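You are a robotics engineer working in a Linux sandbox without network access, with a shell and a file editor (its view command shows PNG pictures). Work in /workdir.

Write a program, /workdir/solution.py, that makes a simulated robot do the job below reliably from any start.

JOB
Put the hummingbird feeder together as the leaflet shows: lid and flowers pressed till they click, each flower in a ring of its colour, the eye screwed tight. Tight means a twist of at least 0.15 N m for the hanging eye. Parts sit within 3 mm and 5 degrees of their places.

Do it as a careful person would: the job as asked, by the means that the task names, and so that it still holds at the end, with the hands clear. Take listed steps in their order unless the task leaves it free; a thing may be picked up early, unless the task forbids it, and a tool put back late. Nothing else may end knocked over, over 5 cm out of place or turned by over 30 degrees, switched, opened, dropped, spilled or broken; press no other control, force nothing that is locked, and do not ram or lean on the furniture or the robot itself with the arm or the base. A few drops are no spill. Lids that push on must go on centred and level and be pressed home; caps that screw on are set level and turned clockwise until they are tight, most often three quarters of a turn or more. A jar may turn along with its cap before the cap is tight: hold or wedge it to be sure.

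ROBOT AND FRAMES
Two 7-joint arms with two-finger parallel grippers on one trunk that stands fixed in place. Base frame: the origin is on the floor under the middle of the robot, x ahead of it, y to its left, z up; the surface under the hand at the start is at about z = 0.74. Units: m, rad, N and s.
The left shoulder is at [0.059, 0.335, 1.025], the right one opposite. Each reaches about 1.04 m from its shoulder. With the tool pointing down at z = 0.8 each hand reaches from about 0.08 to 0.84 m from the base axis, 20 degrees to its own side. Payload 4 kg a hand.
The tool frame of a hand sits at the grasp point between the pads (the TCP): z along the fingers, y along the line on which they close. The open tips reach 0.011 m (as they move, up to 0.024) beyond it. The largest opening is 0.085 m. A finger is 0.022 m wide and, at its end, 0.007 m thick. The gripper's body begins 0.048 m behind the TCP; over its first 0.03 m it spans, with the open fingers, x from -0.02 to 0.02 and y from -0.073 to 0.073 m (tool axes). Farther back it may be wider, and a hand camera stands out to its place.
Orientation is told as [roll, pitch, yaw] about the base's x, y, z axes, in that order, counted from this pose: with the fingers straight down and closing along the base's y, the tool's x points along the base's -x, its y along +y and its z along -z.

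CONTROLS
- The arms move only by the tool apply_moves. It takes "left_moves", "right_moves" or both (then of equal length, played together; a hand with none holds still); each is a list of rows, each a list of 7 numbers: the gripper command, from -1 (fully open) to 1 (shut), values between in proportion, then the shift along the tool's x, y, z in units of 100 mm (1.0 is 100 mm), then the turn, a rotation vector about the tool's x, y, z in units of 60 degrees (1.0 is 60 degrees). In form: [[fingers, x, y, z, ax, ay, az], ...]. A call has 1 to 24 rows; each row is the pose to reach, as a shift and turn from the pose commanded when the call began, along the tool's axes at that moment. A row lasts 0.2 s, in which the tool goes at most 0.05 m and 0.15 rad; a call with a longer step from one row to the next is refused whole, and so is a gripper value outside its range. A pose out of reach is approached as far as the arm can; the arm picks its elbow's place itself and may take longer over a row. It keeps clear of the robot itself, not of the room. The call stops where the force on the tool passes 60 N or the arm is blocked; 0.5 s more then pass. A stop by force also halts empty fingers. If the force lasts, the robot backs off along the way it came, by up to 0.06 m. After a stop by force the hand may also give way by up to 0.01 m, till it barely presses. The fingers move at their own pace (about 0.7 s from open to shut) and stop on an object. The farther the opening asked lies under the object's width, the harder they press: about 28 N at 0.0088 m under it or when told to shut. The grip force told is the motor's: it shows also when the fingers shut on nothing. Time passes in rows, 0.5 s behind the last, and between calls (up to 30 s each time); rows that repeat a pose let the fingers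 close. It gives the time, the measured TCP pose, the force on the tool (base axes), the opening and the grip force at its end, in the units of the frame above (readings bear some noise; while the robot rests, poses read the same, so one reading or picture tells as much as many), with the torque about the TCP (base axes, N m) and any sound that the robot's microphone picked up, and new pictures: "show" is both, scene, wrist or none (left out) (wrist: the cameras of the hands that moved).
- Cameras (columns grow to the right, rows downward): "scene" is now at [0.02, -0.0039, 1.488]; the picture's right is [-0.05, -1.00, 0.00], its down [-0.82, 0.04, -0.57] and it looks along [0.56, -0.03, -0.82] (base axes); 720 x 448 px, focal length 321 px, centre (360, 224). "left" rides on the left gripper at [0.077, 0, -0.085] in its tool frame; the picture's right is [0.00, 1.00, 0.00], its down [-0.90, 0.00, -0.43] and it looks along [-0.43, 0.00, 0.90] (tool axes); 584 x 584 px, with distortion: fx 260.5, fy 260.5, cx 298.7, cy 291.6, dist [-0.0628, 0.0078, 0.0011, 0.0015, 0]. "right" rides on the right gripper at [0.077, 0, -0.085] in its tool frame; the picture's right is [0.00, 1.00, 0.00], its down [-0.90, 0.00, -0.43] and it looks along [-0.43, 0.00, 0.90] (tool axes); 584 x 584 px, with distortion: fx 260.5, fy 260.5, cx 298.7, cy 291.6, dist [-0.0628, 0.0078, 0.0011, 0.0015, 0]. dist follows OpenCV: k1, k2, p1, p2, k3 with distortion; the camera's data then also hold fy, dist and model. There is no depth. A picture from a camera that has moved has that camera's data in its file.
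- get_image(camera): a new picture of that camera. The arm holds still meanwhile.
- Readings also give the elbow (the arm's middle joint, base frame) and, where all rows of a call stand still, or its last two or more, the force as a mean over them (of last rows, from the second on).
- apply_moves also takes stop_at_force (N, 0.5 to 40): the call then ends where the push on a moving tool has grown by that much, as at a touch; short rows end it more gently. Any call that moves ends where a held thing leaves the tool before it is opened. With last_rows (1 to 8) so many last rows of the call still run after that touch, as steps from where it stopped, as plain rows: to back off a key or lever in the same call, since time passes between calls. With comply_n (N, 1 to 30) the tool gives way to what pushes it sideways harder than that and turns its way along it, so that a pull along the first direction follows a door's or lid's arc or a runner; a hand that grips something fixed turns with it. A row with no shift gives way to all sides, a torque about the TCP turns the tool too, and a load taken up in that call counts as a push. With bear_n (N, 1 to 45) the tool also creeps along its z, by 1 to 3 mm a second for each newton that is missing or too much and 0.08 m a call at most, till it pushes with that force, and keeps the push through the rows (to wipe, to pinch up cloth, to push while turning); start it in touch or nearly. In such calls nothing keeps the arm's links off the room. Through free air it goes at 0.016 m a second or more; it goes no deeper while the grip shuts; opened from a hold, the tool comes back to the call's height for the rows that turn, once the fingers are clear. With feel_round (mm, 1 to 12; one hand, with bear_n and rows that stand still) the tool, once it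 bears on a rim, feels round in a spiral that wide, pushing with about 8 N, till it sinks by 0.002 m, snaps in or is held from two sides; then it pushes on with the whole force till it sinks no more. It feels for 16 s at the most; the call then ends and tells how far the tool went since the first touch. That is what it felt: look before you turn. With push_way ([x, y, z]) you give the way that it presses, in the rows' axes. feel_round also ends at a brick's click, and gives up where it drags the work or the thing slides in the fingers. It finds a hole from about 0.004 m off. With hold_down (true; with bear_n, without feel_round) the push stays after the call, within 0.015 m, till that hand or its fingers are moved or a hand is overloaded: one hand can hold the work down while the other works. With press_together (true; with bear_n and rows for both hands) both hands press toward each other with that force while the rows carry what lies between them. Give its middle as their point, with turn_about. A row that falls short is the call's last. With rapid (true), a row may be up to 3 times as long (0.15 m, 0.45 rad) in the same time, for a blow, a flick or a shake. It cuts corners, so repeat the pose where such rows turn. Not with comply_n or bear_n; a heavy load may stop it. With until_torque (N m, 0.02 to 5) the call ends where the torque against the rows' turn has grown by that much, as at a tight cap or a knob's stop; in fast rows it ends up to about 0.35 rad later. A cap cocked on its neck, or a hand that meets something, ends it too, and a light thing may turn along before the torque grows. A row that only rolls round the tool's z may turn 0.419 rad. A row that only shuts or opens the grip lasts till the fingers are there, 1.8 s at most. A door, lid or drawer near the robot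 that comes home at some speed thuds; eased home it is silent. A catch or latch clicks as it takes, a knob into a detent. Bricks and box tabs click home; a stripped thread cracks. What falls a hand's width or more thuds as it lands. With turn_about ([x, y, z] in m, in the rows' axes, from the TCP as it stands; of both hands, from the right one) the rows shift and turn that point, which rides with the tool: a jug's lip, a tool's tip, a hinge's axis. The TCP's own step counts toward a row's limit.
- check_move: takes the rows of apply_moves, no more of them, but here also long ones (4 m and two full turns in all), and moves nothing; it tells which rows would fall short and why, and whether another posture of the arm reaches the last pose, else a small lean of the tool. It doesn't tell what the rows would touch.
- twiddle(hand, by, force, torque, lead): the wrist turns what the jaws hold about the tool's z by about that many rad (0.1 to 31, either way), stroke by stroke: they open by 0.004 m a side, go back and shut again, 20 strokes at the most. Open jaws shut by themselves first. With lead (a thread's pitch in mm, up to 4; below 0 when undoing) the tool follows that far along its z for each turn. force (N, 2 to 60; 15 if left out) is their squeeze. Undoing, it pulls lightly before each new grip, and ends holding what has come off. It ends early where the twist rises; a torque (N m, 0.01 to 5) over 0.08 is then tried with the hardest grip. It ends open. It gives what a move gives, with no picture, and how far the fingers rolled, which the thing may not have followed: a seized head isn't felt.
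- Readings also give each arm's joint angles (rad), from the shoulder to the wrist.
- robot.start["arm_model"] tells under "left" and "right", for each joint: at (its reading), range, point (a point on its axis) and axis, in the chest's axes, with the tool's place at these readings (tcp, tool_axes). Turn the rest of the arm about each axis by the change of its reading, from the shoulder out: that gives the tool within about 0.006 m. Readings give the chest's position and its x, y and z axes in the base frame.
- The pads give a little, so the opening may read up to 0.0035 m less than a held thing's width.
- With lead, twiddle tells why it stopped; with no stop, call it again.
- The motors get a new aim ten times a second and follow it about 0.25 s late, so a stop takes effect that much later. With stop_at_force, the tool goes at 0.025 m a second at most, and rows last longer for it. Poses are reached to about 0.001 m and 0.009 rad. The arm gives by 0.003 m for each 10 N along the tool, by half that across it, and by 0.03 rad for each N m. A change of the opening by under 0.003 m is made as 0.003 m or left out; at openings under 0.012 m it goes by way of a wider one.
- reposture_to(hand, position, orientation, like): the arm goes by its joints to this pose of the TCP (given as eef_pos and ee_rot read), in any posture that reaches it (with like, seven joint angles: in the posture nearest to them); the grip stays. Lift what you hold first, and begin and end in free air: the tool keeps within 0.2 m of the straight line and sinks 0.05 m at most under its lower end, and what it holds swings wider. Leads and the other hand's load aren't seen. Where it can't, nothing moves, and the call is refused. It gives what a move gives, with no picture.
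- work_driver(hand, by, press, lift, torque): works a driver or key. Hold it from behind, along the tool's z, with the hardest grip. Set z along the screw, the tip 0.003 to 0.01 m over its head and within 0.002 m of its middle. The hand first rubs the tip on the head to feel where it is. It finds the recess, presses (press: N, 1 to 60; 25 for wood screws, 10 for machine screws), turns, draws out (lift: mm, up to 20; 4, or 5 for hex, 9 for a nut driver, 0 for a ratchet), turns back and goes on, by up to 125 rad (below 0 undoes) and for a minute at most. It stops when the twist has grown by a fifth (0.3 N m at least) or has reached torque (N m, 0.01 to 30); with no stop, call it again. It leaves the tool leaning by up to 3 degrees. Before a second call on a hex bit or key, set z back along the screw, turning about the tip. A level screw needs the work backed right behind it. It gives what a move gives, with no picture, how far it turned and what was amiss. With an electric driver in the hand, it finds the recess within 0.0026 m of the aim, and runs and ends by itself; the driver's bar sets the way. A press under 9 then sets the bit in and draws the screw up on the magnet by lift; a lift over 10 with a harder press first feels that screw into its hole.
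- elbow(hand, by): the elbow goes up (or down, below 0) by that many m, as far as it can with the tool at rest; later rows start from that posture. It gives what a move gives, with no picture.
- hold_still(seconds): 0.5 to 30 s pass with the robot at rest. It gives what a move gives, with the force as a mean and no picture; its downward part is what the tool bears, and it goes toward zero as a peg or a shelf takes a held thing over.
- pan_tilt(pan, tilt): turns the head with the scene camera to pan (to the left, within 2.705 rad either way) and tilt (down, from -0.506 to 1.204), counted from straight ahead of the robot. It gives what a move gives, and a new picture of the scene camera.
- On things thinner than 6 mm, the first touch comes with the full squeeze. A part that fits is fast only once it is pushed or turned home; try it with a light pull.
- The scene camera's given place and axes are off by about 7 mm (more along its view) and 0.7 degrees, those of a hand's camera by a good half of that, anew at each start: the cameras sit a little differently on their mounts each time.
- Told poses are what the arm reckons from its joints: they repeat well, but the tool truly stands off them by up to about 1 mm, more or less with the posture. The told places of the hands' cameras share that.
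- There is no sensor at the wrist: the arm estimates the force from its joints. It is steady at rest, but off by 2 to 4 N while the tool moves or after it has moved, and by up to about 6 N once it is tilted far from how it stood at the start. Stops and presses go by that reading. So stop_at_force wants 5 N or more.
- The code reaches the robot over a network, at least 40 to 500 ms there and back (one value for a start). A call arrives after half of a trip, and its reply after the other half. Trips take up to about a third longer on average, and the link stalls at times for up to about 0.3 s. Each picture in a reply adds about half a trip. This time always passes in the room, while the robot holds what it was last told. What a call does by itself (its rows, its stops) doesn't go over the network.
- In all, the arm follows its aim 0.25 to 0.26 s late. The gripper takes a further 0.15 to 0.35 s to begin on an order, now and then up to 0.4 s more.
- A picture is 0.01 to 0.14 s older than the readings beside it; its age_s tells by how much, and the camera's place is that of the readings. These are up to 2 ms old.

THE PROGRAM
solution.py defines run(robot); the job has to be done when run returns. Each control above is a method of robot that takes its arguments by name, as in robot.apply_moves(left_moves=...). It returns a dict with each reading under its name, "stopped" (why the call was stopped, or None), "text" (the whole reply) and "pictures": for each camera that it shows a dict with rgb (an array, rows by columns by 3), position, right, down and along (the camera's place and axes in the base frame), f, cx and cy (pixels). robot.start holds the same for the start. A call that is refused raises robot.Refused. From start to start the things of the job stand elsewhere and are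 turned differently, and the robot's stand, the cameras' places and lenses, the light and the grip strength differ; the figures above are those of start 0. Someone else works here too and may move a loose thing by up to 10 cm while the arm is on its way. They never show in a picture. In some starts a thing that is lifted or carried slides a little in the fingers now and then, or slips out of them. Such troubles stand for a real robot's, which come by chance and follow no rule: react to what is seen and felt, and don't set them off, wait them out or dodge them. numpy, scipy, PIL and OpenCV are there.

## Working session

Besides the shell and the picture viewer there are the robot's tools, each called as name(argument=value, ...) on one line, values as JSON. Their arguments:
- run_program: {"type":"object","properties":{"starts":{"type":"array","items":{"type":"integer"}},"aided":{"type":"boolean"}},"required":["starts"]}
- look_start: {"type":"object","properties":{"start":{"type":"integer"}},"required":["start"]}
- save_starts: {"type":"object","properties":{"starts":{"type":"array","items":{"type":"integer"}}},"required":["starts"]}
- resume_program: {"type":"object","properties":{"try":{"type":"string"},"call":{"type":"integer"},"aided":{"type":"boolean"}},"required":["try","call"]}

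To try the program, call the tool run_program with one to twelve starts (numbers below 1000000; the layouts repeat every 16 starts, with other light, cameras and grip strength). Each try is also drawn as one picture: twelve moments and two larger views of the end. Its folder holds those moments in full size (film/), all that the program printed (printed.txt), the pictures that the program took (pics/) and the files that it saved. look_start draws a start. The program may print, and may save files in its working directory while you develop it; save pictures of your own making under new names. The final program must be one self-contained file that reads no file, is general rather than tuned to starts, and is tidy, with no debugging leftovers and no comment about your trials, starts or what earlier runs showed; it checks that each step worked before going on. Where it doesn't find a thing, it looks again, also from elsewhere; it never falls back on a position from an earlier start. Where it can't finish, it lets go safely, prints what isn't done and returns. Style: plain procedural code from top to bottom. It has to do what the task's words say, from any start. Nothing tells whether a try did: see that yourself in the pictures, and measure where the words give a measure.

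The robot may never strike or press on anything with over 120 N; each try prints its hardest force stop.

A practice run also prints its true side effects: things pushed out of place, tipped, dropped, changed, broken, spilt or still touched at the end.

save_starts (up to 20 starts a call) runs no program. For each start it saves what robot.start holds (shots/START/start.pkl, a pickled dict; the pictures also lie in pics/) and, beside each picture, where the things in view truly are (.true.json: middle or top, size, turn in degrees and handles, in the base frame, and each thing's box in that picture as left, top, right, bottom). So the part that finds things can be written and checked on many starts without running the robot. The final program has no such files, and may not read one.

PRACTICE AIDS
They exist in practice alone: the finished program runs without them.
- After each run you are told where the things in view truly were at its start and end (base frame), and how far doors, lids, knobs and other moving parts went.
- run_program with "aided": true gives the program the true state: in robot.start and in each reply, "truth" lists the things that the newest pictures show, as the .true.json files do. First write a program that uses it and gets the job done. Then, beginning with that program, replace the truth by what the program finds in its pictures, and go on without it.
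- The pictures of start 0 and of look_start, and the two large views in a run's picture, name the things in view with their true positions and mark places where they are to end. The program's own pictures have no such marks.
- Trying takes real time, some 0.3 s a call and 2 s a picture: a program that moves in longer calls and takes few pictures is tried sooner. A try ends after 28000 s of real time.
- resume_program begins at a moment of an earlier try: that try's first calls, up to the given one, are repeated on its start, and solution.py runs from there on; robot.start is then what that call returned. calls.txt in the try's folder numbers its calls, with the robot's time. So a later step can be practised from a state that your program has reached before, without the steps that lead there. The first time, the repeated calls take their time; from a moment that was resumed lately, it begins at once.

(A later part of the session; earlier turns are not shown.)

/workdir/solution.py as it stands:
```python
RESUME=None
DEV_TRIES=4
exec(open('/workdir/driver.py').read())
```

```bash
cd /workdir && cat src/50_finding.py src/60_planning.py
```

```text
# ---------------------------------------------------------------- finding the parts

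def calibrate(hand, lid):
    """Works out how the hand's camera truly sits on its mount, from pictures of the lid taken from all round."""
    middle, views, sightings, first = lid[:3, 3], [], [], None
    for turn, lean, higher, back, left in ((-1.4, 0.68, 0, 0.1, 0), (-1.4, 0.1, 0, -0.04, 0), (-0.5, 0.3, 0.13, 0, 0.1),
                                           (0, 0.68, 0, 0, 0), (0, 0.68, 0, 0.1, -0.1), (0.5, 0.3, 0.13, 0.1, 0),
                                           (1.4, 0.1, 0, -0.04, 0), (1.4, 0.68, 0, 0.1, 0)):
        ways = [(6 * abs(off), [camera_over(middle, LOOKING_Z + higher,
                                            tool_pose(middle, outward(hand, middle) + turn + off, lean), back, left)])
                for off in np.arange(-1.2, 1.3, 0.3)]
        if min(effort(hand, *poses) for _, poses in ways) < 8:
            travel_easiest(hand, ways)
            set_opening(hand, FULL_OPENING)
            views.append(look(hand))
            own = rough_lid(views[-1], middle[2])
            first = own if first is None else first
            own = own @ frame(rotvec=np.rint(bearing_of((inv(own) @ first)[:3, 0]) / SIXTH) * SIXTH * UP)
            sightings += port_sightings(views[-1], own).values()
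    if len(sightings) < 20:
        raise Trouble(f"the {hand} camera saw too little of the lid")
    leeway = np.array([0.02, 0.02, 0.001, 0.005, 0.005, 0.1] + 3 * [0.005] + 3 * [0.006])

    def errors(shares):
        change = shares * leeway
        for view in views:
            view.pose = view.told @ frame(change[6:9], change[9:])
        return np.append(misses(nudged(first, change[:6]), sightings), 0.5 * shares)

    shares = least_squares(errors, np.zeros(12), loss="soft_l1", f_scale=0.7).x
    if np.percentile(np.abs(errors(shares)), 90) > 1.3:
        raise Trouble(f"the lid didn't lie still for the {hand} camera")
    bot.mount[hand] = frame(*(shares * leeway)[6:].reshape(2, 3))
    bot.calibrated.append(hand)


def to_do():
    return list((Counter(STEPS) - Counter(kind for kind, _ in bot.fitted)).elements())


def loose(kind, pose, doubt=0.0):
    """A part that isn't fitted yet. The doubt is how far from above it the camera was that placed it."""
    return SimpleNamespace(kind=kind, pose=pose, doubt=doubt)


def known(kind):
    return [thing for thing in bot.things if thing.kind == kind]


def forget(*things):
    bot.things = [other for other in bot.things if all(other is not thing for thing in things)]


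def family(kind):
    return "bright" if kind in FLOWERS + ("eye",) else kind


def is_spurious(view, kind, place):
    """Whether a small thing that seems to be there is in truth a piece of the feeder or of a large part.
    What lies on the feeder is only believed from straight above it."""
    on_lid = frame(on_level(view, place, LID_TOP + 0.005))
    if bot.fitted and apart(on_lid, bot.feeder) < 0.085:
        ports = ports_of(bot.feeder, 0)[list(bot.ports)]
        return (apart(view.pose, bot.feeder) > 0.03 or apart(on_lid, bot.feeder) < 0.022
                or any(apart(on_lid, frame(port)) < 0.008 for port in ports))
    return any(apart(thing.pose, frame(place)) < LARGE[thing.kind][3] + 0.008
               for thing in bot.things if thing.kind in LARGE and (thing.kind != "perch" or kind == "spacer"))


def note(view):
    """Adds the small parts that the picture shows to those known. The view from most nearly above counts."""
    for kind, place in spot_small(view):
        if kind in to_do() and not is_spurious(view, kind, place):
            seen = loose(kind, resting(kind, np.append(place[:2], TABLE)), apart(view.pose, frame(place)))
            twins = [thing for thing in bot.things if family(thing.kind) == family(kind)
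                     and norm((middle_of(thing.kind, thing.pose) - place)[:2]) < 0.024]
            if all(seen.doubt < twin.doubt for twin in twins):
                forget(*twins)
                bot.things.append(seen)


def survey(wide=False):
    """Looks over the table from above, and notes afresh where the feeder and the loose parts are."""
    spots = [(0.42, -0.2), (0.64, -0.2), (0.64, 0.1), (0.64, 0.36), (0.42, 0.36), (0.42, 0.1)]
    if wide:
        spots = [(0.28, -0.1), (0.36, -0.4), (0.66, -0.42), (0.53, -0.1), (0.72, -0.1),
                 (0.72, 0.22), (0.66, 0.48), (0.36, 0.48), (0.53, 0.22), (0.28, 0.22)]
    views = []
    for spot in spots:
        point = np.append(spot, TABLE)
        hand = nearer_hand(point)
        ways = [(abs(turn), [camera_over(point, TABLE + 0.36, tool_pose(point, turn, 0.35))]) for turn in (0, -1, 1)]
        travel_easiest(hand, ways)
        set_opening(hand, FULL_OPENING)
        views.append(look(hand))
    bot.things = []
    for kind in LARGE:
        (place, clarity), view = max(((spot_large(view, kind), view) for view in views), key=lambda seen: seen[0][1])
        if clarity > 0.3 and (kind in to_do() or not bot.fitted):
            bot.things.append(loose(kind, frame(place)))
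        if clarity > 0.3 and kind == "lid" and not known("dish"):
            place = on_level(view, place + RING[0] * UP, LID_TOP)
            if apart(frame(place), bot.feeder) > 0.02:
                bot.feeder = shifted(bot.feeder, (place - bot.feeder[:3, 3]) * [1, 1, 0])
    for view in views:
        note(view)
    bot.surveyed = True


def close_views(point):
    """Two close pictures of the point: from straight above, and at a slant."""
    hand = nearer_hand(point) if nearer_hand(point) in bot.calibrated else bot.calibrated[0]
    ways = []
    for turn, lean, slant in product(np.arange(-1.2, 1.3, 0.4), (0.45, FULL_LEAN),
                                     ((0.14, 0), (0.06, 0.13), (0.06, -0.13))):
        pose = tool_pose(point, outward(hand, point) + turn, lean)
        ways.append((abs(turn) + lean + 5 * abs(slant[1]),
                     [camera_over(point, LOOKING_Z, pose, *slant), camera_over(point, LOOKING_Z, pose)]))
    _, above = travel_easiest(hand, ways)
    set_opening(hand, FULL_OPENING)
    view = look(hand)
    go(hand, above)
    return look(hand), view


def examine_large(views, thing):
    """The pose of the dish, lid or perch; None if it isn't under the camera, and then its place is corrected."""
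    place, clarity = spot_large(views[0], thing.kind)
    if clarity < 0.3:
        raise Trouble(f"the {thing.kind} isn't where it was")
    thing.pose = frame(place)
    if apart(thing.pose, views[0].pose) > 0.025:
        return None
    if thing.kind == "dish":
        return measure_dish(views[0])
    if thing.kind == "lid":
        return measure_lid(views, TABLE, ANY_POSE)[0]
    return measure_perch(views, place)


def is_built_in(kind, pose):
    """Whether a small part in that pose would be inside the feeder, and so can't be a loose one."""
    middle = frame(middle_of(kind, pose))
    sunk = apart(middle, bot.feeder) < 0.07 and points_of(kind, pose)[:, 2].min() < LID_TOP - 0.006
    return bool(bot.fitted) and (sunk or any(apart(middle, bot.feeder @ other) < 0.014 for _, other in bot.fitted))


def examine_small(views, thing):
    """The pose of a small part, whose kind may be corrected; None if no loose part is there."""
    kinds = [kind for kind in dict.fromkeys(to_do()) if family(kind) == family(thing.kind)]
    fits = [(*match_small(views, kind, middle_of(thing.kind, thing.pose)), kind) for kind in kinds]
    pose, score, kind = max(fits, key=lambda fit: fit[1])
    if score < 0.72 or is_built_in(kind, pose):
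        return None
    if kind in FLOWERS:
        kind = flower_shown(views, pose)
        if hole_area(tones(views[0], apply(pose, 0.016 * UP), 45, 0.001), 45, 45) >= BORE:
            return None
    thing.kind = kind
    return pose


def examine(thing):
    """Measures a loose part from close by. Returns whether it is there."""
    for _ in range(3):
        views = close_views(middle_of(thing.kind, thing.pose))
        pose = (examine_large if thing.kind in LARGE else examine_small)(views, thing)
        if pose is not None or thing.kind not in LARGE:
            break
    if pose is None:
        forget(thing)
    else:
        above = points_of(thing.kind, pose)[:, 2].min() - TABLE
        amid_table = tones(views[0], middle_of(thing.kind, pose), 45, 0.001)["table"][20:71, 20:71].mean() > 0.35
        on_table = above < (0.008 if amid_table else 0.0025)
        thing.pose, thing.doubt = shifted(pose, -above * on_table * UP), 0
    note(views[0])
    return pose is not None


def find(kind):
    """A loose part of that kind, measured from close by. Where none is known, the table is searched again."""
    def drawback(thing):
        missed = sum(apart(thing.pose, pose) < 0.025 for pose in bot.missed)
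        return apart(thing.pose, bot.feeder) + 0.2 * missed + (thing.kind != kind)

    tried = []
    for search in ("known", "near", "wide"):
        if search != "known":
            survey(wide=search == "wide")
        while True:
            likely = [thing for thing in bot.things
                      if (thing.kind == kind or search == "wide" and family(thing.kind) == family(kind))
                      and all(apart(thing.pose, pose) > 0.02 for pose in tried)
                      and norm(thing.pose[:2, 3] - shoulder(nearer_hand(thing.pose[:3, 3]))[:2]) < 0.88]
            if not likely:
                break
            thing = min(likely, key=drawback)
            tried.append(thing.pose)
            if examine(thing) and thing.kind == kind:
                return thing
    raise Trouble(f"no {kind} is to be seen")


def look_at_feeder():
    """Measures the feeder from close by and notes what its ports hold. Returns the pictures."""
    for _ in range(3):
        views = close_views(bot.feeder[:3, 3])
        bot.ports = measure_feeder(views[0])
        if apart(views[0].pose, bot.feeder) < 0.02:
            bot.fitted = [(kind, pose) for kind, pose in bot.fitted
                          if kind not in FLOWERS or bot.ports.get(port_at(pose), True)]
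            if bot.fitted:
                note(views[0])
            return views
    raise Trouble("the feeder doesn't stay put")


def find_on_feeder(kind):
    """The pose of a part of that kind that shows in or near its seat but isn't counted as fitted; else None."""
    views = look_at_feeder()
    seat = frame(np.append(bot.feeder[:2, 3], TABLE + PARTS[kind].seat))
    if kind in FLOWERS:
        counted = [port_at(pose) for fitted, pose in bot.fitted if fitted == kind]
        ports = [port for port, full in bot.ports.items() if full and FLOWERS[port % 2] == kind and port not in counted]
        return frame(ports_of(seat @ frame(rotvec=rotvec_of(bot.feeder)), 0)[ports[0]]) if ports else None
    if kind == "lid":
        return bot.feeder if measure_lid(views, seat[2, 3], ANY_POSE)[0][2, 3] > seat[2, 3] - 0.01 else None
    if kind == "spacer":
        return seat if shows_spacer(views, seat) else None
    if kind == "eye":
        return match_eye(views)
    pose = measure_perch(views[:1], seat[:3, 3]) if kind == "perch" else measure_round(views, kind, seat, ANY_SHIFT)
    return pose if pose is not None and apart(pose, seat) < 0.005 and pose[2, 3] > seat[2, 3] - 0.008 else None


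# ---------------------------------------------------------------- planning

def grip_pose(kind, bearing, lean):
    """The tool's pose in the part's own frame, for taking it by its upper end."""
    part = PARTS[kind]
    inset = 0.009 * np.sin(lean)
    pose = tool_pose(np.zeros(3), bearing, lean)
    on_axis = apply(pose, [-inset, 0, finger_reach(part.width)])
    return shifted(pose, (part.corner + (0.011 - inset) * np.sin(lean)) * UP - on_axis)


def tips_on(point, bearing, lean, opening):
    """The tool's pose with the lowest edge of the finger tips at the point."""
    tool = tool_pose(np.zeros(3), bearing, lean)
    return shifted(tool, point - apply(tool, [-0.011 * np.sign(lean), 0, finger_reach(opening)]))


def foot_grips(thing, height, width):
    """Poses of the tool in the part's own frame for taking it by its lower end, each with an extra cost."""
    point, axis = apply(thing.pose, height * UP), thing.pose[:3, 2]
    lowest = points_of(thing.kind, thing.pose)[:, 2].min()
    for bearing, lean, roll in product(ALL_ROUND if axis[2] < -0.9 else [bearing_of(-axis)],
                                       (0, 0.3, -0.3), (0, 0.25, -0.25)):
        tool = tool_pose(np.zeros(3), bearing, lean)
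        tool = frame(rotvec=roll * heading(bearing)) @ tool
        tool = shifted(tool, point - apply(tool, (finger_reach(width) - 0.007) * UP))
        short = max(lowest + 0.0025 - hand_points(tool, width + GAPE)[:, 2].min(), 0)
        yield 3 * abs(lean) + 8 * abs(roll), inv(thing.pose) @ shifted(tool, short * UP)


def seats_of(kind):
    """The poses in which a part of that kind would sit right, at any turn that it may have."""
    places = [bot.feeder[:3, 3]]
    if kind in FLOWERS:
        places = [place for port, place in enumerate(ports_of(bot.feeder, 0))
                  if FLOWERS[port % 2] == kind and not bot.ports.get(port)]
    turns = bearing_of(bot.feeder[:3, 0]) + (SIXTH / 2 + THIRD * np.arange(3) if kind == "perch" else ALL_ROUND)
    return [frame(np.append(place[:2], TABLE + PARTS[kind].seat), turn * UP) for place, turn in product(places, turns)]


def obstacles(but=None):
    """Points on the loose parts, on the feeder as far as it is built, and on the bounds of the work area."""
    points = [points_of(thing.kind, thing.pose) for thing in bot.things if thing is not but]
    points.append(points_of("dish", shifted(bot.feeder, -PARTS["lid"].seat * UP)))
    points += [points_of(kind, bot.feeder @ pose) for kind, pose in bot.fitted]
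    return np.vstack(points + bot.bounds)


def work_area():
    """Points on a fence round the parts: what stands beyond them and to their sides isn't known."""
    places = np.array([thing.pose[:2, 3] for thing in bot.things])
    (far, left), right = places.max(axis=0), places[:, 1].min()
    return np.array([[(far + 0.03 + 0.55 * height, left - step, TABLE + height),
                      (far - step / 2, left + 0.09, TABLE + height),
                      (far - step / 2, right - 0.12, TABLE + height)]
                     for height, step in product(np.arange(0.02, 0.16, 0.012), np.arange(0, 1, 0.012))]).reshape(-1, 3)


def way_to(kind, tool):
    """The poses that the tool passes through to put a part in its seat; for the eye, a stroke of the wrist too."""
    turns = (0, np.pi / 2, np.pi) if kind == "eye" else (0,)
    return [shifted(tool, max(0.92 - tool[2, 3], 0) * UP)] + [tool @ frame(rotvec=turn * UP) for turn in turns]


def strain(hand, way, opening, *groups, floor=TABLE):
    """The cost of coming straight down to a pose: hard postures count, and near misses of the groups of points."""
    cost, pose = effort(hand, *way), way[1]
    if not np.isfinite(cost) or hand_points(pose, opening)[:, 2].min() < floor + 0.0005:
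        return np.inf
    cost += 4 * max(0.05 - SIDE[hand] * pose[1, 3], 0) + abs(pose[2, 0]) * (1 - np.cos(bearing_of(pose[:3, 0])))
    for points in groups:
        gap = min(clearance(shifted(pose, height * UP), opening, points) for height in (0, 0.02, 0.04, 0.07))
        cost += 25 * max(1 - gap / 0.008, 0) ** 2
    return cost


def best_seat(hand, kind, grip):
    """The least cost of putting a part that is held so into a seat, and that seat."""
    around = obstacles()
    return min(((strain(hand, way_to(kind, seat @ grip), PARTS[kind].width + RELEASE, around), seat)
                for seat in seats_of(kind)), key=lambda option: option[0], default=(np.inf, None))


def seat_costs(kind):
    """For each hand and lean of the grip, the cost of seating the part. The cost has a limit, since a part that
    can't be seated as it is held can be put down nearer and taken again."""
    return {(hand, lean): min(best_seat(hand, kind, grip_pose(kind, PARTS[kind].bearings[0], lean))[0], 40)
            + 2 * (FULL_LEAN - lean)
            for hand, lean in product(bot.calibrated, (0,) if kind == "eye" else (FULL_LEAN, 0.35, 0))}


def plan_pick(thing, onward, stays=False):
    """The hand, grip and width for picking the part up, and whether it must then be passed to the other hand.
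    A part that stays is in its seat already, and is only taken to be turned."""
    kind, part = thing.kind, PARTS[thing.kind]
    rests = getattr(part, "rests", {0: None})
    by_foot = rests[min(rests, key=lambda tilt: abs(np.radians(tilt) - tilt_of(thing.pose)))]
    if by_foot:
        width = by_foot[1]
        options = [(extra + min(cost for (taker, _), cost in onward.items() if taker != hand), hand, grip)
                   for hand in HANDS for extra, grip in foot_grips(thing, *by_foot)]
    else:
        width = part.width
        grips = [(cost, hand, grip_pose(kind, bearing, lean))
                 for (hand, lean), cost in onward.items() for bearing in part.bearings]
        options = [(cost + 10 * abs((thing.pose @ grip)[2, 1]), hand, grip) for cost, hand, grip in grips]
    around, itself = obstacles(but=thing), points_of(kind, thing.pose)
    costs = [cost + strain(hand, way_to(kind if stays else None, thing.pose @ grip), width + GAPE, around, itself,
                           floor=itself[:, 2].min()) for cost, hand, grip in options]
    if not np.isfinite(min(costs)):
        raise Trouble(f"the {kind} is out of reach")
    _, hand, grip = options[np.argmin(costs)]
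    return hand, grip, width, bool(by_foot)


def drawn_back(tool):
    return tool @ frame([0, 0, -0.09])


def effort_aloft(hand, tool):
    """The cost of a pose in the air between the arms, reached along the tool's own axis."""
    if hand_points(drawn_back(tool), 0.04)[:, 2].min() < ROD_TOP + 0.03:
        return np.inf
    return effort(hand, drawn_back(tool), tool)


def plan_pass(giver, onward):
    """Where in the air the part is passed on, and the grip with which the other hand takes it."""
    taker, held = OTHER[giver], bot.held[giver]
    part = PARTS[held.kind]
    offers = []
    for x, swing, slope, spin in product((0.45, 0.55), (0, -0.5, 0.5), (0.6, 0.9, 1.2, 1.5), ALL_ROUND[::2]):
        tipped = frame(rotvec=(-SIDE[taker] * slope, 0, 0))
        offer = frame([x, 0, TRAVEL_Z], swing * UP) @ tipped @ frame(rotvec=spin * UP)
        offers.append((effort_aloft(giver, offer @ inv(held.pose)), offer))
    giver_points = hand_points(inv(held.pose), width_of(giver))
    grips = []
    for (hand, lean), bearing in product(onward, part.bearings):
        if hand == taker:
            grip = grip_pose(held.kind, bearing, lean)
            gap = clearance(grip, part.width + GAPE, giver_points)
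            crossed = abs((held.pose @ grip)[1, 1])
            grips.append((onward[hand, lean] + 25 * max(1 - gap / 0.008, 0) ** 2 + 5 * crossed, grip))
    offers = [(cost + 4 * (straight_way(giver, drawn_back(offer @ inv(held.pose))) is None), offer)
              for cost, offer in sorted(offers, key=lambda offer: offer[0])[:60]]
    options = [(cost + extra + effort_aloft(taker, offer @ grip), offer, grip)
               for cost, offer in offers for extra, grip in sorted(grips, key=lambda grip: grip[0])[:6]]
    cost, offer, grip = min(options, key=lambda option: option[0])
    if not np.isfinite(cost):
        raise Trouble(f"the {held.kind} can't be passed to the {taker} hand")
    return offer, grip
```

```bash
cd /workdir && cat src/70_handling.py src/80_steps.py
```

```text
# ---------------------------------------------------------------- handling

def descend(hand, tool, force=7, beyond=0.0):
    """Goes down gently to the pose, or so far beyond it, and stops at a touch. Returns how far above the pose the
    tool then is. A brush from the side also stops the tool, so it goes on for as long as it gets any farther."""
    while True:
        before = pose_of(hand)[2, 3]
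        stopped = move(hand, shifted(tool, -beyond * UP), step=0.005, stop_at_force=force)
        above = pose_of(hand)[2, 3] - tool[2, 3]
        if not stopped or above < 0.002 or before - pose_of(hand)[2, 3] < 0.001:
            return above


def shut_on(hand, kind, pose, width, tilt=0.0):
    """Shuts the fingers on a part that has that pose in the tool's frame, and checks that they have it."""
    set_opening(hand, 0)
    if abs(width_of(hand) - width + 0.001) > 0.004:
        set_opening(hand, width + GAPE)
        raise Trouble(f"the {hand} hand didn't get the {kind}")
    bot.held[hand] = SimpleNamespace(kind=kind, pose=pose, width=width, tilt=tilt)


def let_go(hand):
    bot.held[hand] = None
    set_opening(hand, width_of(hand) + RELEASE)


def look_again(hand, thing):
    """A last look at a part from just above, since it may have been moved."""
    views, leeway = [look(hand)], np.array([0.003, 0.003, 0, 0, 0, 0])
    if thing.kind not in FLOWERS and PARTS[thing.kind].mark and tilt_of(thing.pose) < 0.5:
        pose = measure_round(views, thing.kind, thing.pose, 3 * leeway)
    else:
        evidence = evidence_of(views, thing.kind, middle_of(thing.kind, thing.pose), 0.0005)
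        pose, score = refined(evidence, thing.kind, thing.pose, leeway)
        pose = pose if score > 0.6 else None
    if pose is None or apart(pose, thing.pose) > 0.006:
        raise Trouble(f"the {thing.kind} is no longer where it was")
    thing.pose = pose


def take_hold(hand, thing, grip, width, tilt=0.0):
    bot.missed.append(thing.pose)
    travel(hand, *way_to(None, thing.pose @ grip))
    set_opening(hand, width + GAPE)
    go(hand, shifted(thing.pose @ grip, 0.06 * UP))
    look_again(hand, thing)
    tool = thing.pose @ grip
    go(hand, shifted(tool, 0.04 * UP), tolerance=0.0006)
    above = descend(hand, tool)
    if above > 0.003:
        bot.bounds.append(apply(pose_of(hand), box_points(hand_boxes(width + GAPE)[[0, 3]], 2).reshape(-1, 3)))
        raise Trouble(f"the {hand} hand met something beside the {thing.kind}")
    shut_on(hand, thing.kind, inv(shifted(tool, above * UP)) @ thing.pose, width, tilt)
    bot.missed.pop()
    forget(thing)


def pass_on(giver, offer, grip):
    """The other hand takes the part over in the air."""
    taker, held = OTHER[giver], bot.held[giver]
    offering, taking = offer @ inv(held.pose), offer @ grip
    travel(giver, drawn_back(offering), offering)
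    travel(taker, drawn_back(taking), taking, alone=False)
    set_opening(taker, PARTS[held.kind].width + GAPE + 0.004)
    go(giver, offering, tolerance=0.0007)
    try:
        go(taker, shifted(taking, 0.035 * offer[:3, 2]), tolerance=0.0007)
        go(taker, taking, step=0.005, stop_at_force=8)
        shut_on(taker, held.kind, inv(grip), PARTS[held.kind].width)
        let_go(giver)
    finally:
        empty = giver if bot.held[taker] else taker
        move(empty, drawn_back(pose_of(empty)))
        park(empty)


def fetch(thing):
    """Takes a part by its upper end. Returns the hand that has it."""
    onward = seat_costs(thing.kind)
    hand, grip, width, by_foot = plan_pick(thing, onward)
    take_hold(hand, thing, grip, width, tilt_of(thing.pose) * by_foot)
    go(hand, shifted(pose_of(hand), 0.03 * UP), step=0.01)
    rise(hand)
    if by_foot:
        pass_on(hand, *plan_pass(hand, onward))
        return OTHER[hand]
    return hand


def measure_hold(hand, view):
    """Corrects where the held part sits in the fingers, and for the perch also how it is turned."""
    held, tool = bot.held[hand], pose_of(hand)
    pose, mark = tool @ held.pose, PARTS[held.kind].mark
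    if mark:
        expected = apply(pose, mark[0] * UP)
        centre, clarity = round_centre(unmasked(view), expected, *mark[1:], 0.007)
        if clarity > 0.45:
            pose = shifted(pose, centre - expected)
    if held.kind == "perch":
        bearing, clarity = spokes(unmasked(view), pose)
        if clarity > 0.3:
            pose = pose @ frame(rotvec=wrapped(bearing - bearing_of(pose[:3, 0]), THIRD) * UP)
    held.pose = inv(tool) @ pose
    if held.kind in FLOWERS and flower_shown([unmasked(view)], pose) != held.kind:
        raise Trouble(f"what the {hand} hand holds isn't a {held.kind}")


def nearest_seat(kind, pose):
    return min(seats_of(kind), key=lambda seat: apart(seat, pose) + 0.01 * norm(rotvec_of(inv(seat) @ pose)))


def follow_feeder(view):
    """Brings the feeder's pose up to date from a picture that may show only a part of it."""
    if bot.fitted:
        bot.ports.update({port: True for port, full in measure_feeder(view).items() if full})
    else:
        lid = shifted(measure_dish(view), PARTS["lid"].seat * UP)
        bot.feeder = lid if apart(lid, bot.feeder) > 0.005 else bot.feeder


def ways_past_feeder(hand, way, farther):
    """Ways that first take the hand's camera to where it sees the feeder past the held part, each with an extra
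    cost for what stays hidden."""
    view, outline = look(hand), apply(bot.feeder, np.vstack([r * heading(ALL_ROUND) for r in (0.04, 0.055, 0.07)]))
    least = (0.23 if bot.held[hand].kind == "lid" else 0.11) - 0.25 * (FULL_LEAN - np.arcsin(way[0][2, 0]))
    for turn, extra in product(np.arange(-1.5, 1.6, 0.5), (0, 0.05, 0.1)):
        aside = (max(least, 0) + farther + extra) * heading(turn)
        pose = camera_over(bot.feeder[:3, 3], apply(way[0], CAMERA_IN_TOOL)[2], way[0], *aside[:2])
        seen = sample(view.image, project(view, apply(pose_of(hand) @ inv(pose), outline + RING[0] * UP))[None])
        yield abs(turn) + 40 * extra + 15 * (1 - seen[..., 3].mean()), [pose] + way


def aim_at_seat(hand):
    """Carries the held part to the feeder, and measures both from there. Returns the tool's pose for the seat."""
    held = bot.held[hand]
    for farther in (0, 0.01, 0.04, 0.07):
        cost, seat = best_seat(hand, held.kind, inv(held.pose))
        if not np.isfinite(cost):
            raise Trouble(f"the {hand} hand can't reach a free seat for the {held.kind}")
        travel_easiest(hand, list(ways_past_feeder(hand, way_to(held.kind, seat @ inv(held.pose)), farther)))
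        view = look(hand)
        measure_hold(hand, view)
        if tried(follow_feeder, view) and seats_of(held.kind) and apart(nearest_seat(held.kind, seat), seat) < 0.015:
            return nearest_seat(held.kind, seat) @ inv(held.pose)
    raise Trouble("the feeder can't be measured")


def lower(hand, tool):
    """Lowers the held part over the rod or into its port until it touches. Returns how far above its seat it is."""
    part = PARTS[bot.held[hand].kind]
    entry = shifted(tool, (part.entry + 0.007) * UP)
    go(hand, shifted(tool, (ROD_TOP + 0.02 - TABLE - part.seat) * UP))
    if descend(hand, entry) < 0.002:
        go(hand, entry, tolerance=0.0003)
    return descend(hand, tool, beyond=0.008)


def feel_for_hole(hand, tool):
    """Feels round until the held part slips on. Returns the tool's pose for the seat, as corrected by that."""
    rest(hand, 4, bear_n=8, feel_round=4, push_way=(-pose_of(hand)[2, :3]).tolist())
    bot.aim[hand] = pose_of(hand)
    return shifted(tool, (pose_of(hand) - tool)[:3, 3] * [1, 1, 0])


def put_in_seat(hand):
    """Seats the held part, presses it home if it is to click, and lets go. Returns whether it is surely home."""
    kind = bot.held[hand].kind
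    part = PARTS[kind]
    for _ in range(3):
        tool = aim_at_seat(hand)
        bot.sounds = ""
        above = lower(hand, tool)
        if -0.004 < above - part.entry < 0.01:
            tool = feel_for_hole(hand, tool)
            above = descend(hand, tool, beyond=0.008)
        if -0.006 < above < part.entry - 0.004:
            for force in (part.click, 1.6 * part.click):
                if part.click and "snap" not in bot.sounds:
                    above = descend(hand, shifted(tool, -0.006 * UP), force, beyond=0.008) - 0.006
            let_go(hand)
            rise(hand)
            return "snap" in bot.sounds if part.click else above < 0.0025
        rise(hand)
    raise Trouble(f"the {kind} doesn't go into its seat")


def press_home(kind, seat):
    """Presses on a part in its seat with the finger tips, astride the rod. Returns whether it ends at its height."""
    part = PARTS[kind]
    opening, around = 0.0 if kind in FLOWERS else part.width - 0.007, obstacles()
    top = np.append(seat[:2, 3], TABLE + part.seat + np.vstack(SHAPES[kind])[:, 2].max())
    options = [(hand, way_to(None, tips_on(top, bearing, 0 if kind in FLOWERS else 0.35, opening)))
               for hand, bearing in product(bot.calibrated, ALL_ROUND)]
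    hand, way = min(options, key=lambda option: strain(*option, opening, around))
    travel(hand, *way)
    set_opening(hand, opening)
    go(hand, shifted(way[1], (ROD_TOP + 0.01 - top[2]) * UP), tolerance=0.0005)
    above = descend(hand, way[1], beyond=0.008)
    if part.click and -0.006 < above < 0.01:
        above = descend(hand, shifted(way[1], -0.008 * UP), 1.6 * part.click, beyond=0.008) - 0.008
    rise(hand)
    return abs(above) < 0.003


def put_down(hand):
    """Sets the held part down on a free spot of the table, where both hands can reach it if there is room."""
    held, around = bot.held[hand], obstacles()
    radius = norm(np.vstack(SHAPES[held.kind]), axis=1).max()
    spots = [np.array([x, y, TABLE]) for x, y in product(np.arange(0.32, 0.61, 0.04), np.arange(-0.28, 0.4, 0.04))]
    spots.sort(key=lambda spot: 10 * max(radius + 0.04 - norm((around - spot)[:, :2], axis=1).min(), 0)
               + norm(spot[:2] - [0.45, 0]))
    for spot in spots:
        poses = [resting(held.kind, spot, held.tilt, turn) for turn in ALL_ROUND]
        ways = [way_to(None, pose @ inv(held.pose)) for pose in poses]
        costs = [strain(hand, way, width_of(hand) + RELEASE, around) for way in ways]
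        if min(costs) < 15:
            way = travel_easiest(hand, list(zip(costs, ways)))
            descend(hand, way[1], 6, beyond=0.005)
            let_go(hand)
            return rise(hand)
    raise Trouble(f"there is no room to put the {held.kind} down")


# ---------------------------------------------------------------- the eye

def hold_feeder(hand):
    """Presses the feeder onto the table. The fingers come in from the side, onto the heads of two flowers."""
    tops, opening, ways = ports_of(bot.feeder, 0.0235), PORT_CIRCLE - 0.007, []
    for between, turn in product((tops + np.roll(tops, 1, axis=0)) / 2, (0, -0.2, 0.2)):
        tool = tips_on(between, bearing_of(between - bot.feeder[:3, 3]) + turn, -0.9, opening)
        above = shifted(tool, 0.018 * UP)
        ways.append((8 * abs(turn), [above @ frame([0, 0, -0.13]), above, tool]))
    set_opening(hand, opening)
    _, above, tool = travel_easiest(hand, ways, alone=False)
    go(hand, above, tolerance=0.001)
    if abs(descend(hand, tool, beyond=0.008)) > 0.005:
        raise Trouble("the fingers didn't land on the flowers")
    rest(hand, 8, bear_n=30, hold_down=True, push_way=(-tool[2, :3]).tolist())


def release_feeder(hand):
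    bot.aim[hand] = pose_of(hand)
    if pose_of(hand)[2, 3] < ROD_TOP:
        move(hand, shifted(pose_of(hand), 0.03 * UP), step=0.01)
        move(hand, pose_of(hand) @ frame([0, 0, -0.13]))
    park(hand)


def roll(hand, angle, step, lead=THREAD_PITCH, **options):
    """Turns the tool about its own axis, clockwise from above, following the thread.
    Returns whether a rising twist stopped it."""
    turns = np.linspace(0, angle, int(abs(angle) / step) + 2)[1:]
    stopped = play(hand, [(lead * turn / (2 * np.pi) * UP, turn * UP) for turn in turns], **options)
    bot.aim[hand] = pose_of(hand)
    return "torque" in str(stopped)


def half_turn(hand):
    """Turns the eye on by half a turn at most: briskly while it runs free, and in small steps where a twist is felt.
    Returns whether it is tight, going by the mean of several readings, since each one is noisy."""
    start, twists, felt = pose_of(hand), [], False
    for _ in range(60):
        left = np.pi / 2 - wrapped(bearing_of((inv(start) @ pose_of(hand))[:3, 0]) - np.pi / 2)
        if left < 0.04:
            break
        if felt:
            roll(hand, 0.05, 0.1)
            twists.append(bot.reply[hand + "_ft_torque"][2])
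            if len(twists) >= 5 and np.mean(twists[-5:]) > TIGHT:
                return True
            felt = len(twists) < 5 or np.mean(twists[-5:]) > TIGHT / 4
        else:
            felt, twists = roll(hand, left, 0.2, until_torque=TIGHT), []
    return False


def screw_down(hand):
    """Turns the eye until it is tight, taking a new grip after each half turn."""
    start = pose_of(hand)
    for stroke in range(1, 21):
        if half_turn(hand):
            return
        set_opening(hand, 0.045)
        roll(hand, -np.pi, 0.4, lead=0)
        go(hand, shifted(start, -min(stroke, 12) * THREAD_PITCH / 2 * UP), tolerance=0.0006)
        set_opening(hand, 0)
        if not 0.002 < width_of(hand) < 0.012:
            raise Trouble("the eye is no longer between the fingers")
    raise Trouble("the eye turns without getting tight")


def fit_eye(pose):
    """Sets the eye on the rod, unless it stands there in that pose already, and screws it tight."""
    if pose is None:
        hand = fetch(find("eye"))
        tool = aim_at_seat(hand)
        above = lower(hand, tool)
        if not -0.006 < above < 0.014:
            raise Trouble("the eye doesn't meet the rod")
    else:
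        thing, above = loose("eye", pose), 0
        hand, grip, width, _ = plan_pick(thing, {(hand, 0): 0 for hand in HANDS}, stays=True)
        take_hold(hand, thing, grip, width)
    try:
        hold_feeder(OTHER[hand])
        if above > 0.0005:
            descend(hand, feel_for_hole(hand, tool), beyond=0.008)
        bot.held[hand] = None
        screw_down(hand)
    finally:
        if pose is not None or not bot.held[hand]:
            let_go(hand)
        release_feeder(OTHER[hand])
    rise(hand)
    pose = find_on_feeder("eye")
    if pose is None or pose[2, 3] > TABLE + PARTS["eye"].seat - 0.0025:
        raise Trouble("the eye doesn't show screwed down on the rod")
    bot.fitted.append(("eye", inv(bot.feeder) @ pose))


# ---------------------------------------------------------------- the steps

def get_ready():
    """Checks the hands' cameras on the lid: one while it lies on the table, the other once it is on the dish."""
    if not bot.calibrated:
        if not known("lid"):
            survey(wide=True)
        if not known("lid"):
            raise Trouble("no lid is to be seen")
        lid = known("lid")[0].pose
        calibrate(nearer_hand(lid[:3, 3]), lid)
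        bot.bounds.append(work_area())
    elif bot.fitted and len(bot.calibrated) == 1:
        calibrate(OTHER[bot.calibrated[0]], bot.feeder)


def settle(kind, pose, home=False):
    """Makes sure that a part which shows on the feeder sits right, and counts it as fitted if so."""
    if kind == "perch" and norm(rotvec_of(inv(nearest_seat(kind, pose)) @ pose)) > np.radians(3.5):
        return False
    if not home and not press_home(kind, pose):
        return False
    bot.fitted.append((kind, inv(bot.feeder) @ pose))
    forget(*[thing for thing in bot.things if thing.kind not in to_do()])
    return True


def fit(kind):
    """Fits the next part. After a mishap it may be on the feeder already, so that is looked at first."""
    upset = not bot.surveyed
    if upset:
        survey()
    get_ready()
    pose = find_on_feeder(kind) if upset and not known("dish") else None
    if kind == "eye":
        return fit_eye(pose)
    if pose is not None and settle(kind, pose):
        return
    if kind == "lid" and pose is None:
        dish = find("dish")
        bot.feeder = shifted(dish.pose, PARTS["lid"].seat * UP)
        forget(dish)
    if kind in FLOWERS and pose is not None:
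        bot.things.append(loose(kind, pose))
    home = put_in_seat(fetch(find(kind) if pose is None or kind in FLOWERS else loose(kind, pose)))
    pose = find_on_feeder(kind)
    if pose is None or not settle(kind, pose, home):
        raise Trouble(f"the {kind} doesn't sit right")


def recover():
    """Gets both hands empty and into free air after something went wrong."""
    bot.surveyed = False
    bot.aim = {hand: pose_of(hand) for hand in HANDS}
    for hand in HANDS:
        rise(hand)
    for hand in HANDS:
        if bot.held[hand]:
            put_down(hand)


def withdraw():
    """Ends with empty hands that are clear of the work. A part that found no better spot is set down where it is."""
    for hand in HANDS:
        if bot.held[hand]:
            descend(hand, shifted(pose_of(hand), (TABLE - pose_of(hand)[2, 3]) * UP), 6)
            let_go(hand)
        park(hand)


def run(robot):
    vars(bot).update(robot=robot, reply=robot.start, sounds="", held=dict.fromkeys(HANDS),
                     opening=dict.fromkeys(HANDS, FULL_OPENING), mount=dict.fromkeys(HANDS, np.eye(4)), calibrated=[],
                     surveyed=False, things=[], bounds=[], missed=[],
                     feeder=frame([0.5, 0, TABLE + PARTS["lid"].seat]), fitted=[], ports={})
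    bot.aim = {hand: pose_of(hand) for hand in HANDS}
    assemble()


def assemble():
    mishaps = Counter()
    while to_do() and mishaps[len(bot.fitted)] < TRIES:
        kind = to_do()[0]
        if not any(bot.held.values()) and tried(fit, kind):
            print(f"The {kind} is in place.")
        else:
            mishaps[len(bot.fitted)] += 1
            tried(recover)
    for _ in range(3):
        if tried(withdraw):
            break
    print("Not done: " + ", ".join(to_do()) + "." if to_do() else "The feeder is complete.")
```

```bash
cd /workdir && cat driver.py summ.sh res.sh ed.py
```

```text
# development driver: runs the program with logging and comparisons against the truth
import copy,traceback,os
exec(open('/workdir/dev.py').read())
exec(source())
_run=run
TRIES=globals().get('DEV_TRIES',TRIES)
G=globals()
def _truth(kind,near=None):
    for e in P.log[::-1][:3]:
        T=[t for t in e['truth'] or [] if NAMES.get(t['name'])==kind]
        if T: return min(T,key=lambda t:norm(np.array(t['centre'])-near)) if near is not None else T[0]
def _cmp(kind,pose):
    c=apply(pose,np.array([0,0,(np.vstack(SHAPES[kind])[:,2].max())/2]))
    t=_truth(kind,c); s=f"{kind} at {c.round(3)} tilt {np.degrees(tilt_of(pose)):.0f} turn {np.degrees(bearing_of(pose[:3,0])):.0f}"
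    if t: s+=f" | err {((c-t['centre'])*1000).round(1)} true tilt {t['tilt']} yaw {t['yaw']}"
    return s
def _d(tool): return 'b%d l%d'%(np.degrees(bearing_of(tool[:3,0])),np.degrees(np.arcsin(tool[2,0])))
def _wrap(name,after=None,before=None,tag=None):
    f=G[name]
    def g(*a,**k):
        old=P.tag
        if tag: P.tag=tag(*a,**k)
        if before: before(*a,**k)
        try: r=f(*a,**k)
        finally: P.tag=old
        if after:
            try: after(r,*a,**k)
            except Trouble: raise
            except Exception: traceback.print_exc()
        return r
    G[name]=g
class Done(BaseException): pass
def _state(kind):
    st={k:v for k,v in vars(bot).items() if k not in('robot','reply')}
    pickle.dump(st,open(f'state_{P.n}.pkl','wb')); print(f"== #{P.n} t={bot.reply['clock']:.0f} {kind}")
    if len(bot.fitted)>=G.get('UNTIL',99): raise Done
def _examined(r,thing): print('  examine',r,_cmp(thing.kind,thing.pose))
def _ms(r,views,kind,place): print(f'     match {kind} {r[1]:.3f} tilt {np.degrees(tilt_of(r[0])):.0f} z {points_of(kind,r[0])[:,2].min():.4f}')
def _hold(r,hand,view):
    h=bot.held[hand]; print('  held',_cmp(h.kind,pose_of(hand)@h.pose),'moved',((pose_of(hand)@h.pose-pose_of(hand)@G['_h0'])[:3,3]*1000).round(1))
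def _drop(where):
    # DROPS: list of (kind, where[, dx, dy, dz]); the fingers open there once, as if the part had slipped
    def f(r,hand,*a,**k):
        for d in G.get('DROPS',[]):
            if bot.held[hand] and d[0]==bot.held[hand].kind and d[1]==where:
                G['DROPS'].remove(d)
                if len(d)>2: go(hand,nudged(pose_of(hand),np.array((list(d[2:])+[0]*6)[:6],float)))
                print('  DROP',d,pose_of(hand)[:3,3]); h,bot.held[hand]=bot.held[hand],None
                set_opening(hand,h.width+0.006); rest(hand,3); bot.held[hand]=h; set_opening(hand,0); rest(hand,3)
                return
    return f
def _instrument():
    _wrap('fit',before=_state)
    _wrap('survey',tag=lambda **k:'survey',after=lambda r,**k:print('  survey',k or '',[(t.kind[:6],*t.pose[:2,3].round(2).tolist()) for t in bot.things]))
    _wrap('calibrate',tag=lambda *a:'calibrate',after=lambda r,h,l:print('  mount',h,(bot.mount[h][:3,3]*1000).round(1),(rotvec_of(bot.mount[h])*1000).round(1)))
    _wrap('examine',tag=lambda t:'examine '+t.kind,after=_examined)
    _wrap('match_small',after=_ms)
    _wrap('look_again',tag=lambda h,t:'again '+t.kind,after=lambda r,h,t:print('  again',_cmp(t.kind,t.pose)))
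    _wrap('take_hold',before=lambda h,t,g,*a:print('  pick',h,_d(t.pose@g)),after=lambda r,h,*a:print('  width',width_of(h)))
    _wrap('aim_at_seat',tag=lambda h:'aim '+bot.held[h].kind,after=lambda r,h:print('  aim',h,_d(r),_cmp('lid',bot.feeder) if bot.fitted else _cmp('dish',shifted(bot.feeder,-.026*UP))))
    _wrap('measure_hold',before=lambda h,v:G.update(_h0=bot.held[h].pose),after=_hold)
    _wrap('lower',after=lambda r,*a:print(f'  lower above {r*1000:.1f}'))
    _wrap('find_on_feeder',tag=lambda k:'confirm '+k,after=lambda r,k:print('  on feeder',r is not None and _cmp(k,r),''.join(str(int(bot.ports.get(p,2))) for p in range(6))))
    _wrap('press_home',tag=lambda *a:'press',after=lambda r,*a:print('  press',r))
    _wrap('pass_on',tag=lambda *a:'pass')
    _wrap('carry_to',after=lambda r,h,t:r or print('     CARRY FAILED',h,straight_way(h,t) is not None,pose_of(h)[:3,3],t[:3,3],_d(pose_of(h)),_d(t),bot.reply[h+'_joint angles']))
    _wrap('roll',after=lambda r,h,a,*x,**k:a>0 and G.setdefault('_tw',[]).append(('STOP ' if r else '' if a<.06 else '|')+'%.2f'%bot.reply[h+'_ft_torque'][2]))
    _wrap('half_turn',after=lambda r,h:(G.setdefault('_st',[]).append(' '.join(G.pop('_tw'))),r and print('  strokes',len(G['_st']),' '.join(G.pop('_st')),'w',width_of(h))))
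    _wrap('rise',after=_drop('rise')); _wrap('aim_at_seat',after=_drop('aim')); _wrap('lower',after=_drop('lower')); _wrap('carry_to',after=_drop('carry'))
    if 'HOOK' in G: HOOK()
def _final():
    for e in P.log[::-1][:1]:
        T={}
        for t in e['truth'] or []:
            if t['name'] in NAMES: T.setdefault(NAMES[t['name']],[]).append(t)
        if 'lid' in T:
            l=T['lid'][0]; print('FINAL',[(k[:3],round(1000*norm(np.subtract(t['centre'],l['centre'])[:2])),round(1000*t['centre'][2]),t['tilt'],*([round(wrapped(t['yaw']-l['yaw'],120))] if k=='perch' else [])) for k in T for t in T[k]])
def run(robot):
    global P
    P=Proxy(robot,globals().get('VERBOSE',1)); P.n=globals().get('CALL',0)
    P.extra=lambda h:dict(mount=bot.mount.get(h),held=copy.deepcopy(bot.held.get(h)),feeder=bot.feeder)
    _instrument()
    try:
        if RESUME:
            vars(bot).update(pickle.load(open(RESUME,'rb')),robot=P,reply=robot.start)
            if 'left_eef_pos' not in robot.start: bot.reply=P.hold_still(seconds=0.5)
            G.get('MAIN',assemble)()
        else: _run(P)
    except Done: pass
    finally:
        _final(); print('cpu',time.process_time(),'clock',P.last['clock'],'calls',P.n); P.save()
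#!/bin/bash
for r in /workdir/runs/$1_*; do echo "--- $(basename $r) $(tail -1 $r/printed.txt)"; grep "Trouble\|Not done\|strokes\|Traceback\|Error\|press \|feel_round" $r/printed.txt | sed 's/F \[.*{.bear_n/ /' | cut -c1-${2:-260}; grep FINAL $r/printed.txt | sed "s/[', ]\+/ /g"; done
#!/bin/bash
# res.sh RUN STATE CALL [extra]
if [ "$1" = none ]; then printf "RESUME=None\n$2\nexec(open('/workdir/driver.py').read())\n" > /workdir/solution.py
else printf "RESUME='$(ls -d /workdir/runs/$1*)/state_$2.pkl'\nCALL=${3:-$2}\n$4\nexec(open('/workdir/driver.py').read())\n" > /workdir/solution.py; fi
cat /workdir/solution.py
def sub(f,a,b):
    import glob
    f=glob.glob(f'/workdir/src/{f}*')[0] if f[0].isdigit() else f
    s=open(f).read(); assert s.count(a)==1,(f,s.count(a),a); open(f,'w').write(s.replace(a,b))
def func(f,name,new):
    import glob,re
    f=glob.glob(f'/workdir/src/{f}*')[0]
    s=open(f).read(); m=re.search(r'^def '+name+r'\(.*?(?=^def |^# -----|\Z)',s,re.S|re.M); assert m,name
    tail='\n\n\n' if m.group(0).endswith('\n\n\n') else '\n'
    open(f,'w').write(s[:m.start()]+(new.strip('\n')+tail if new.strip() else '')+s[m.end():])
```

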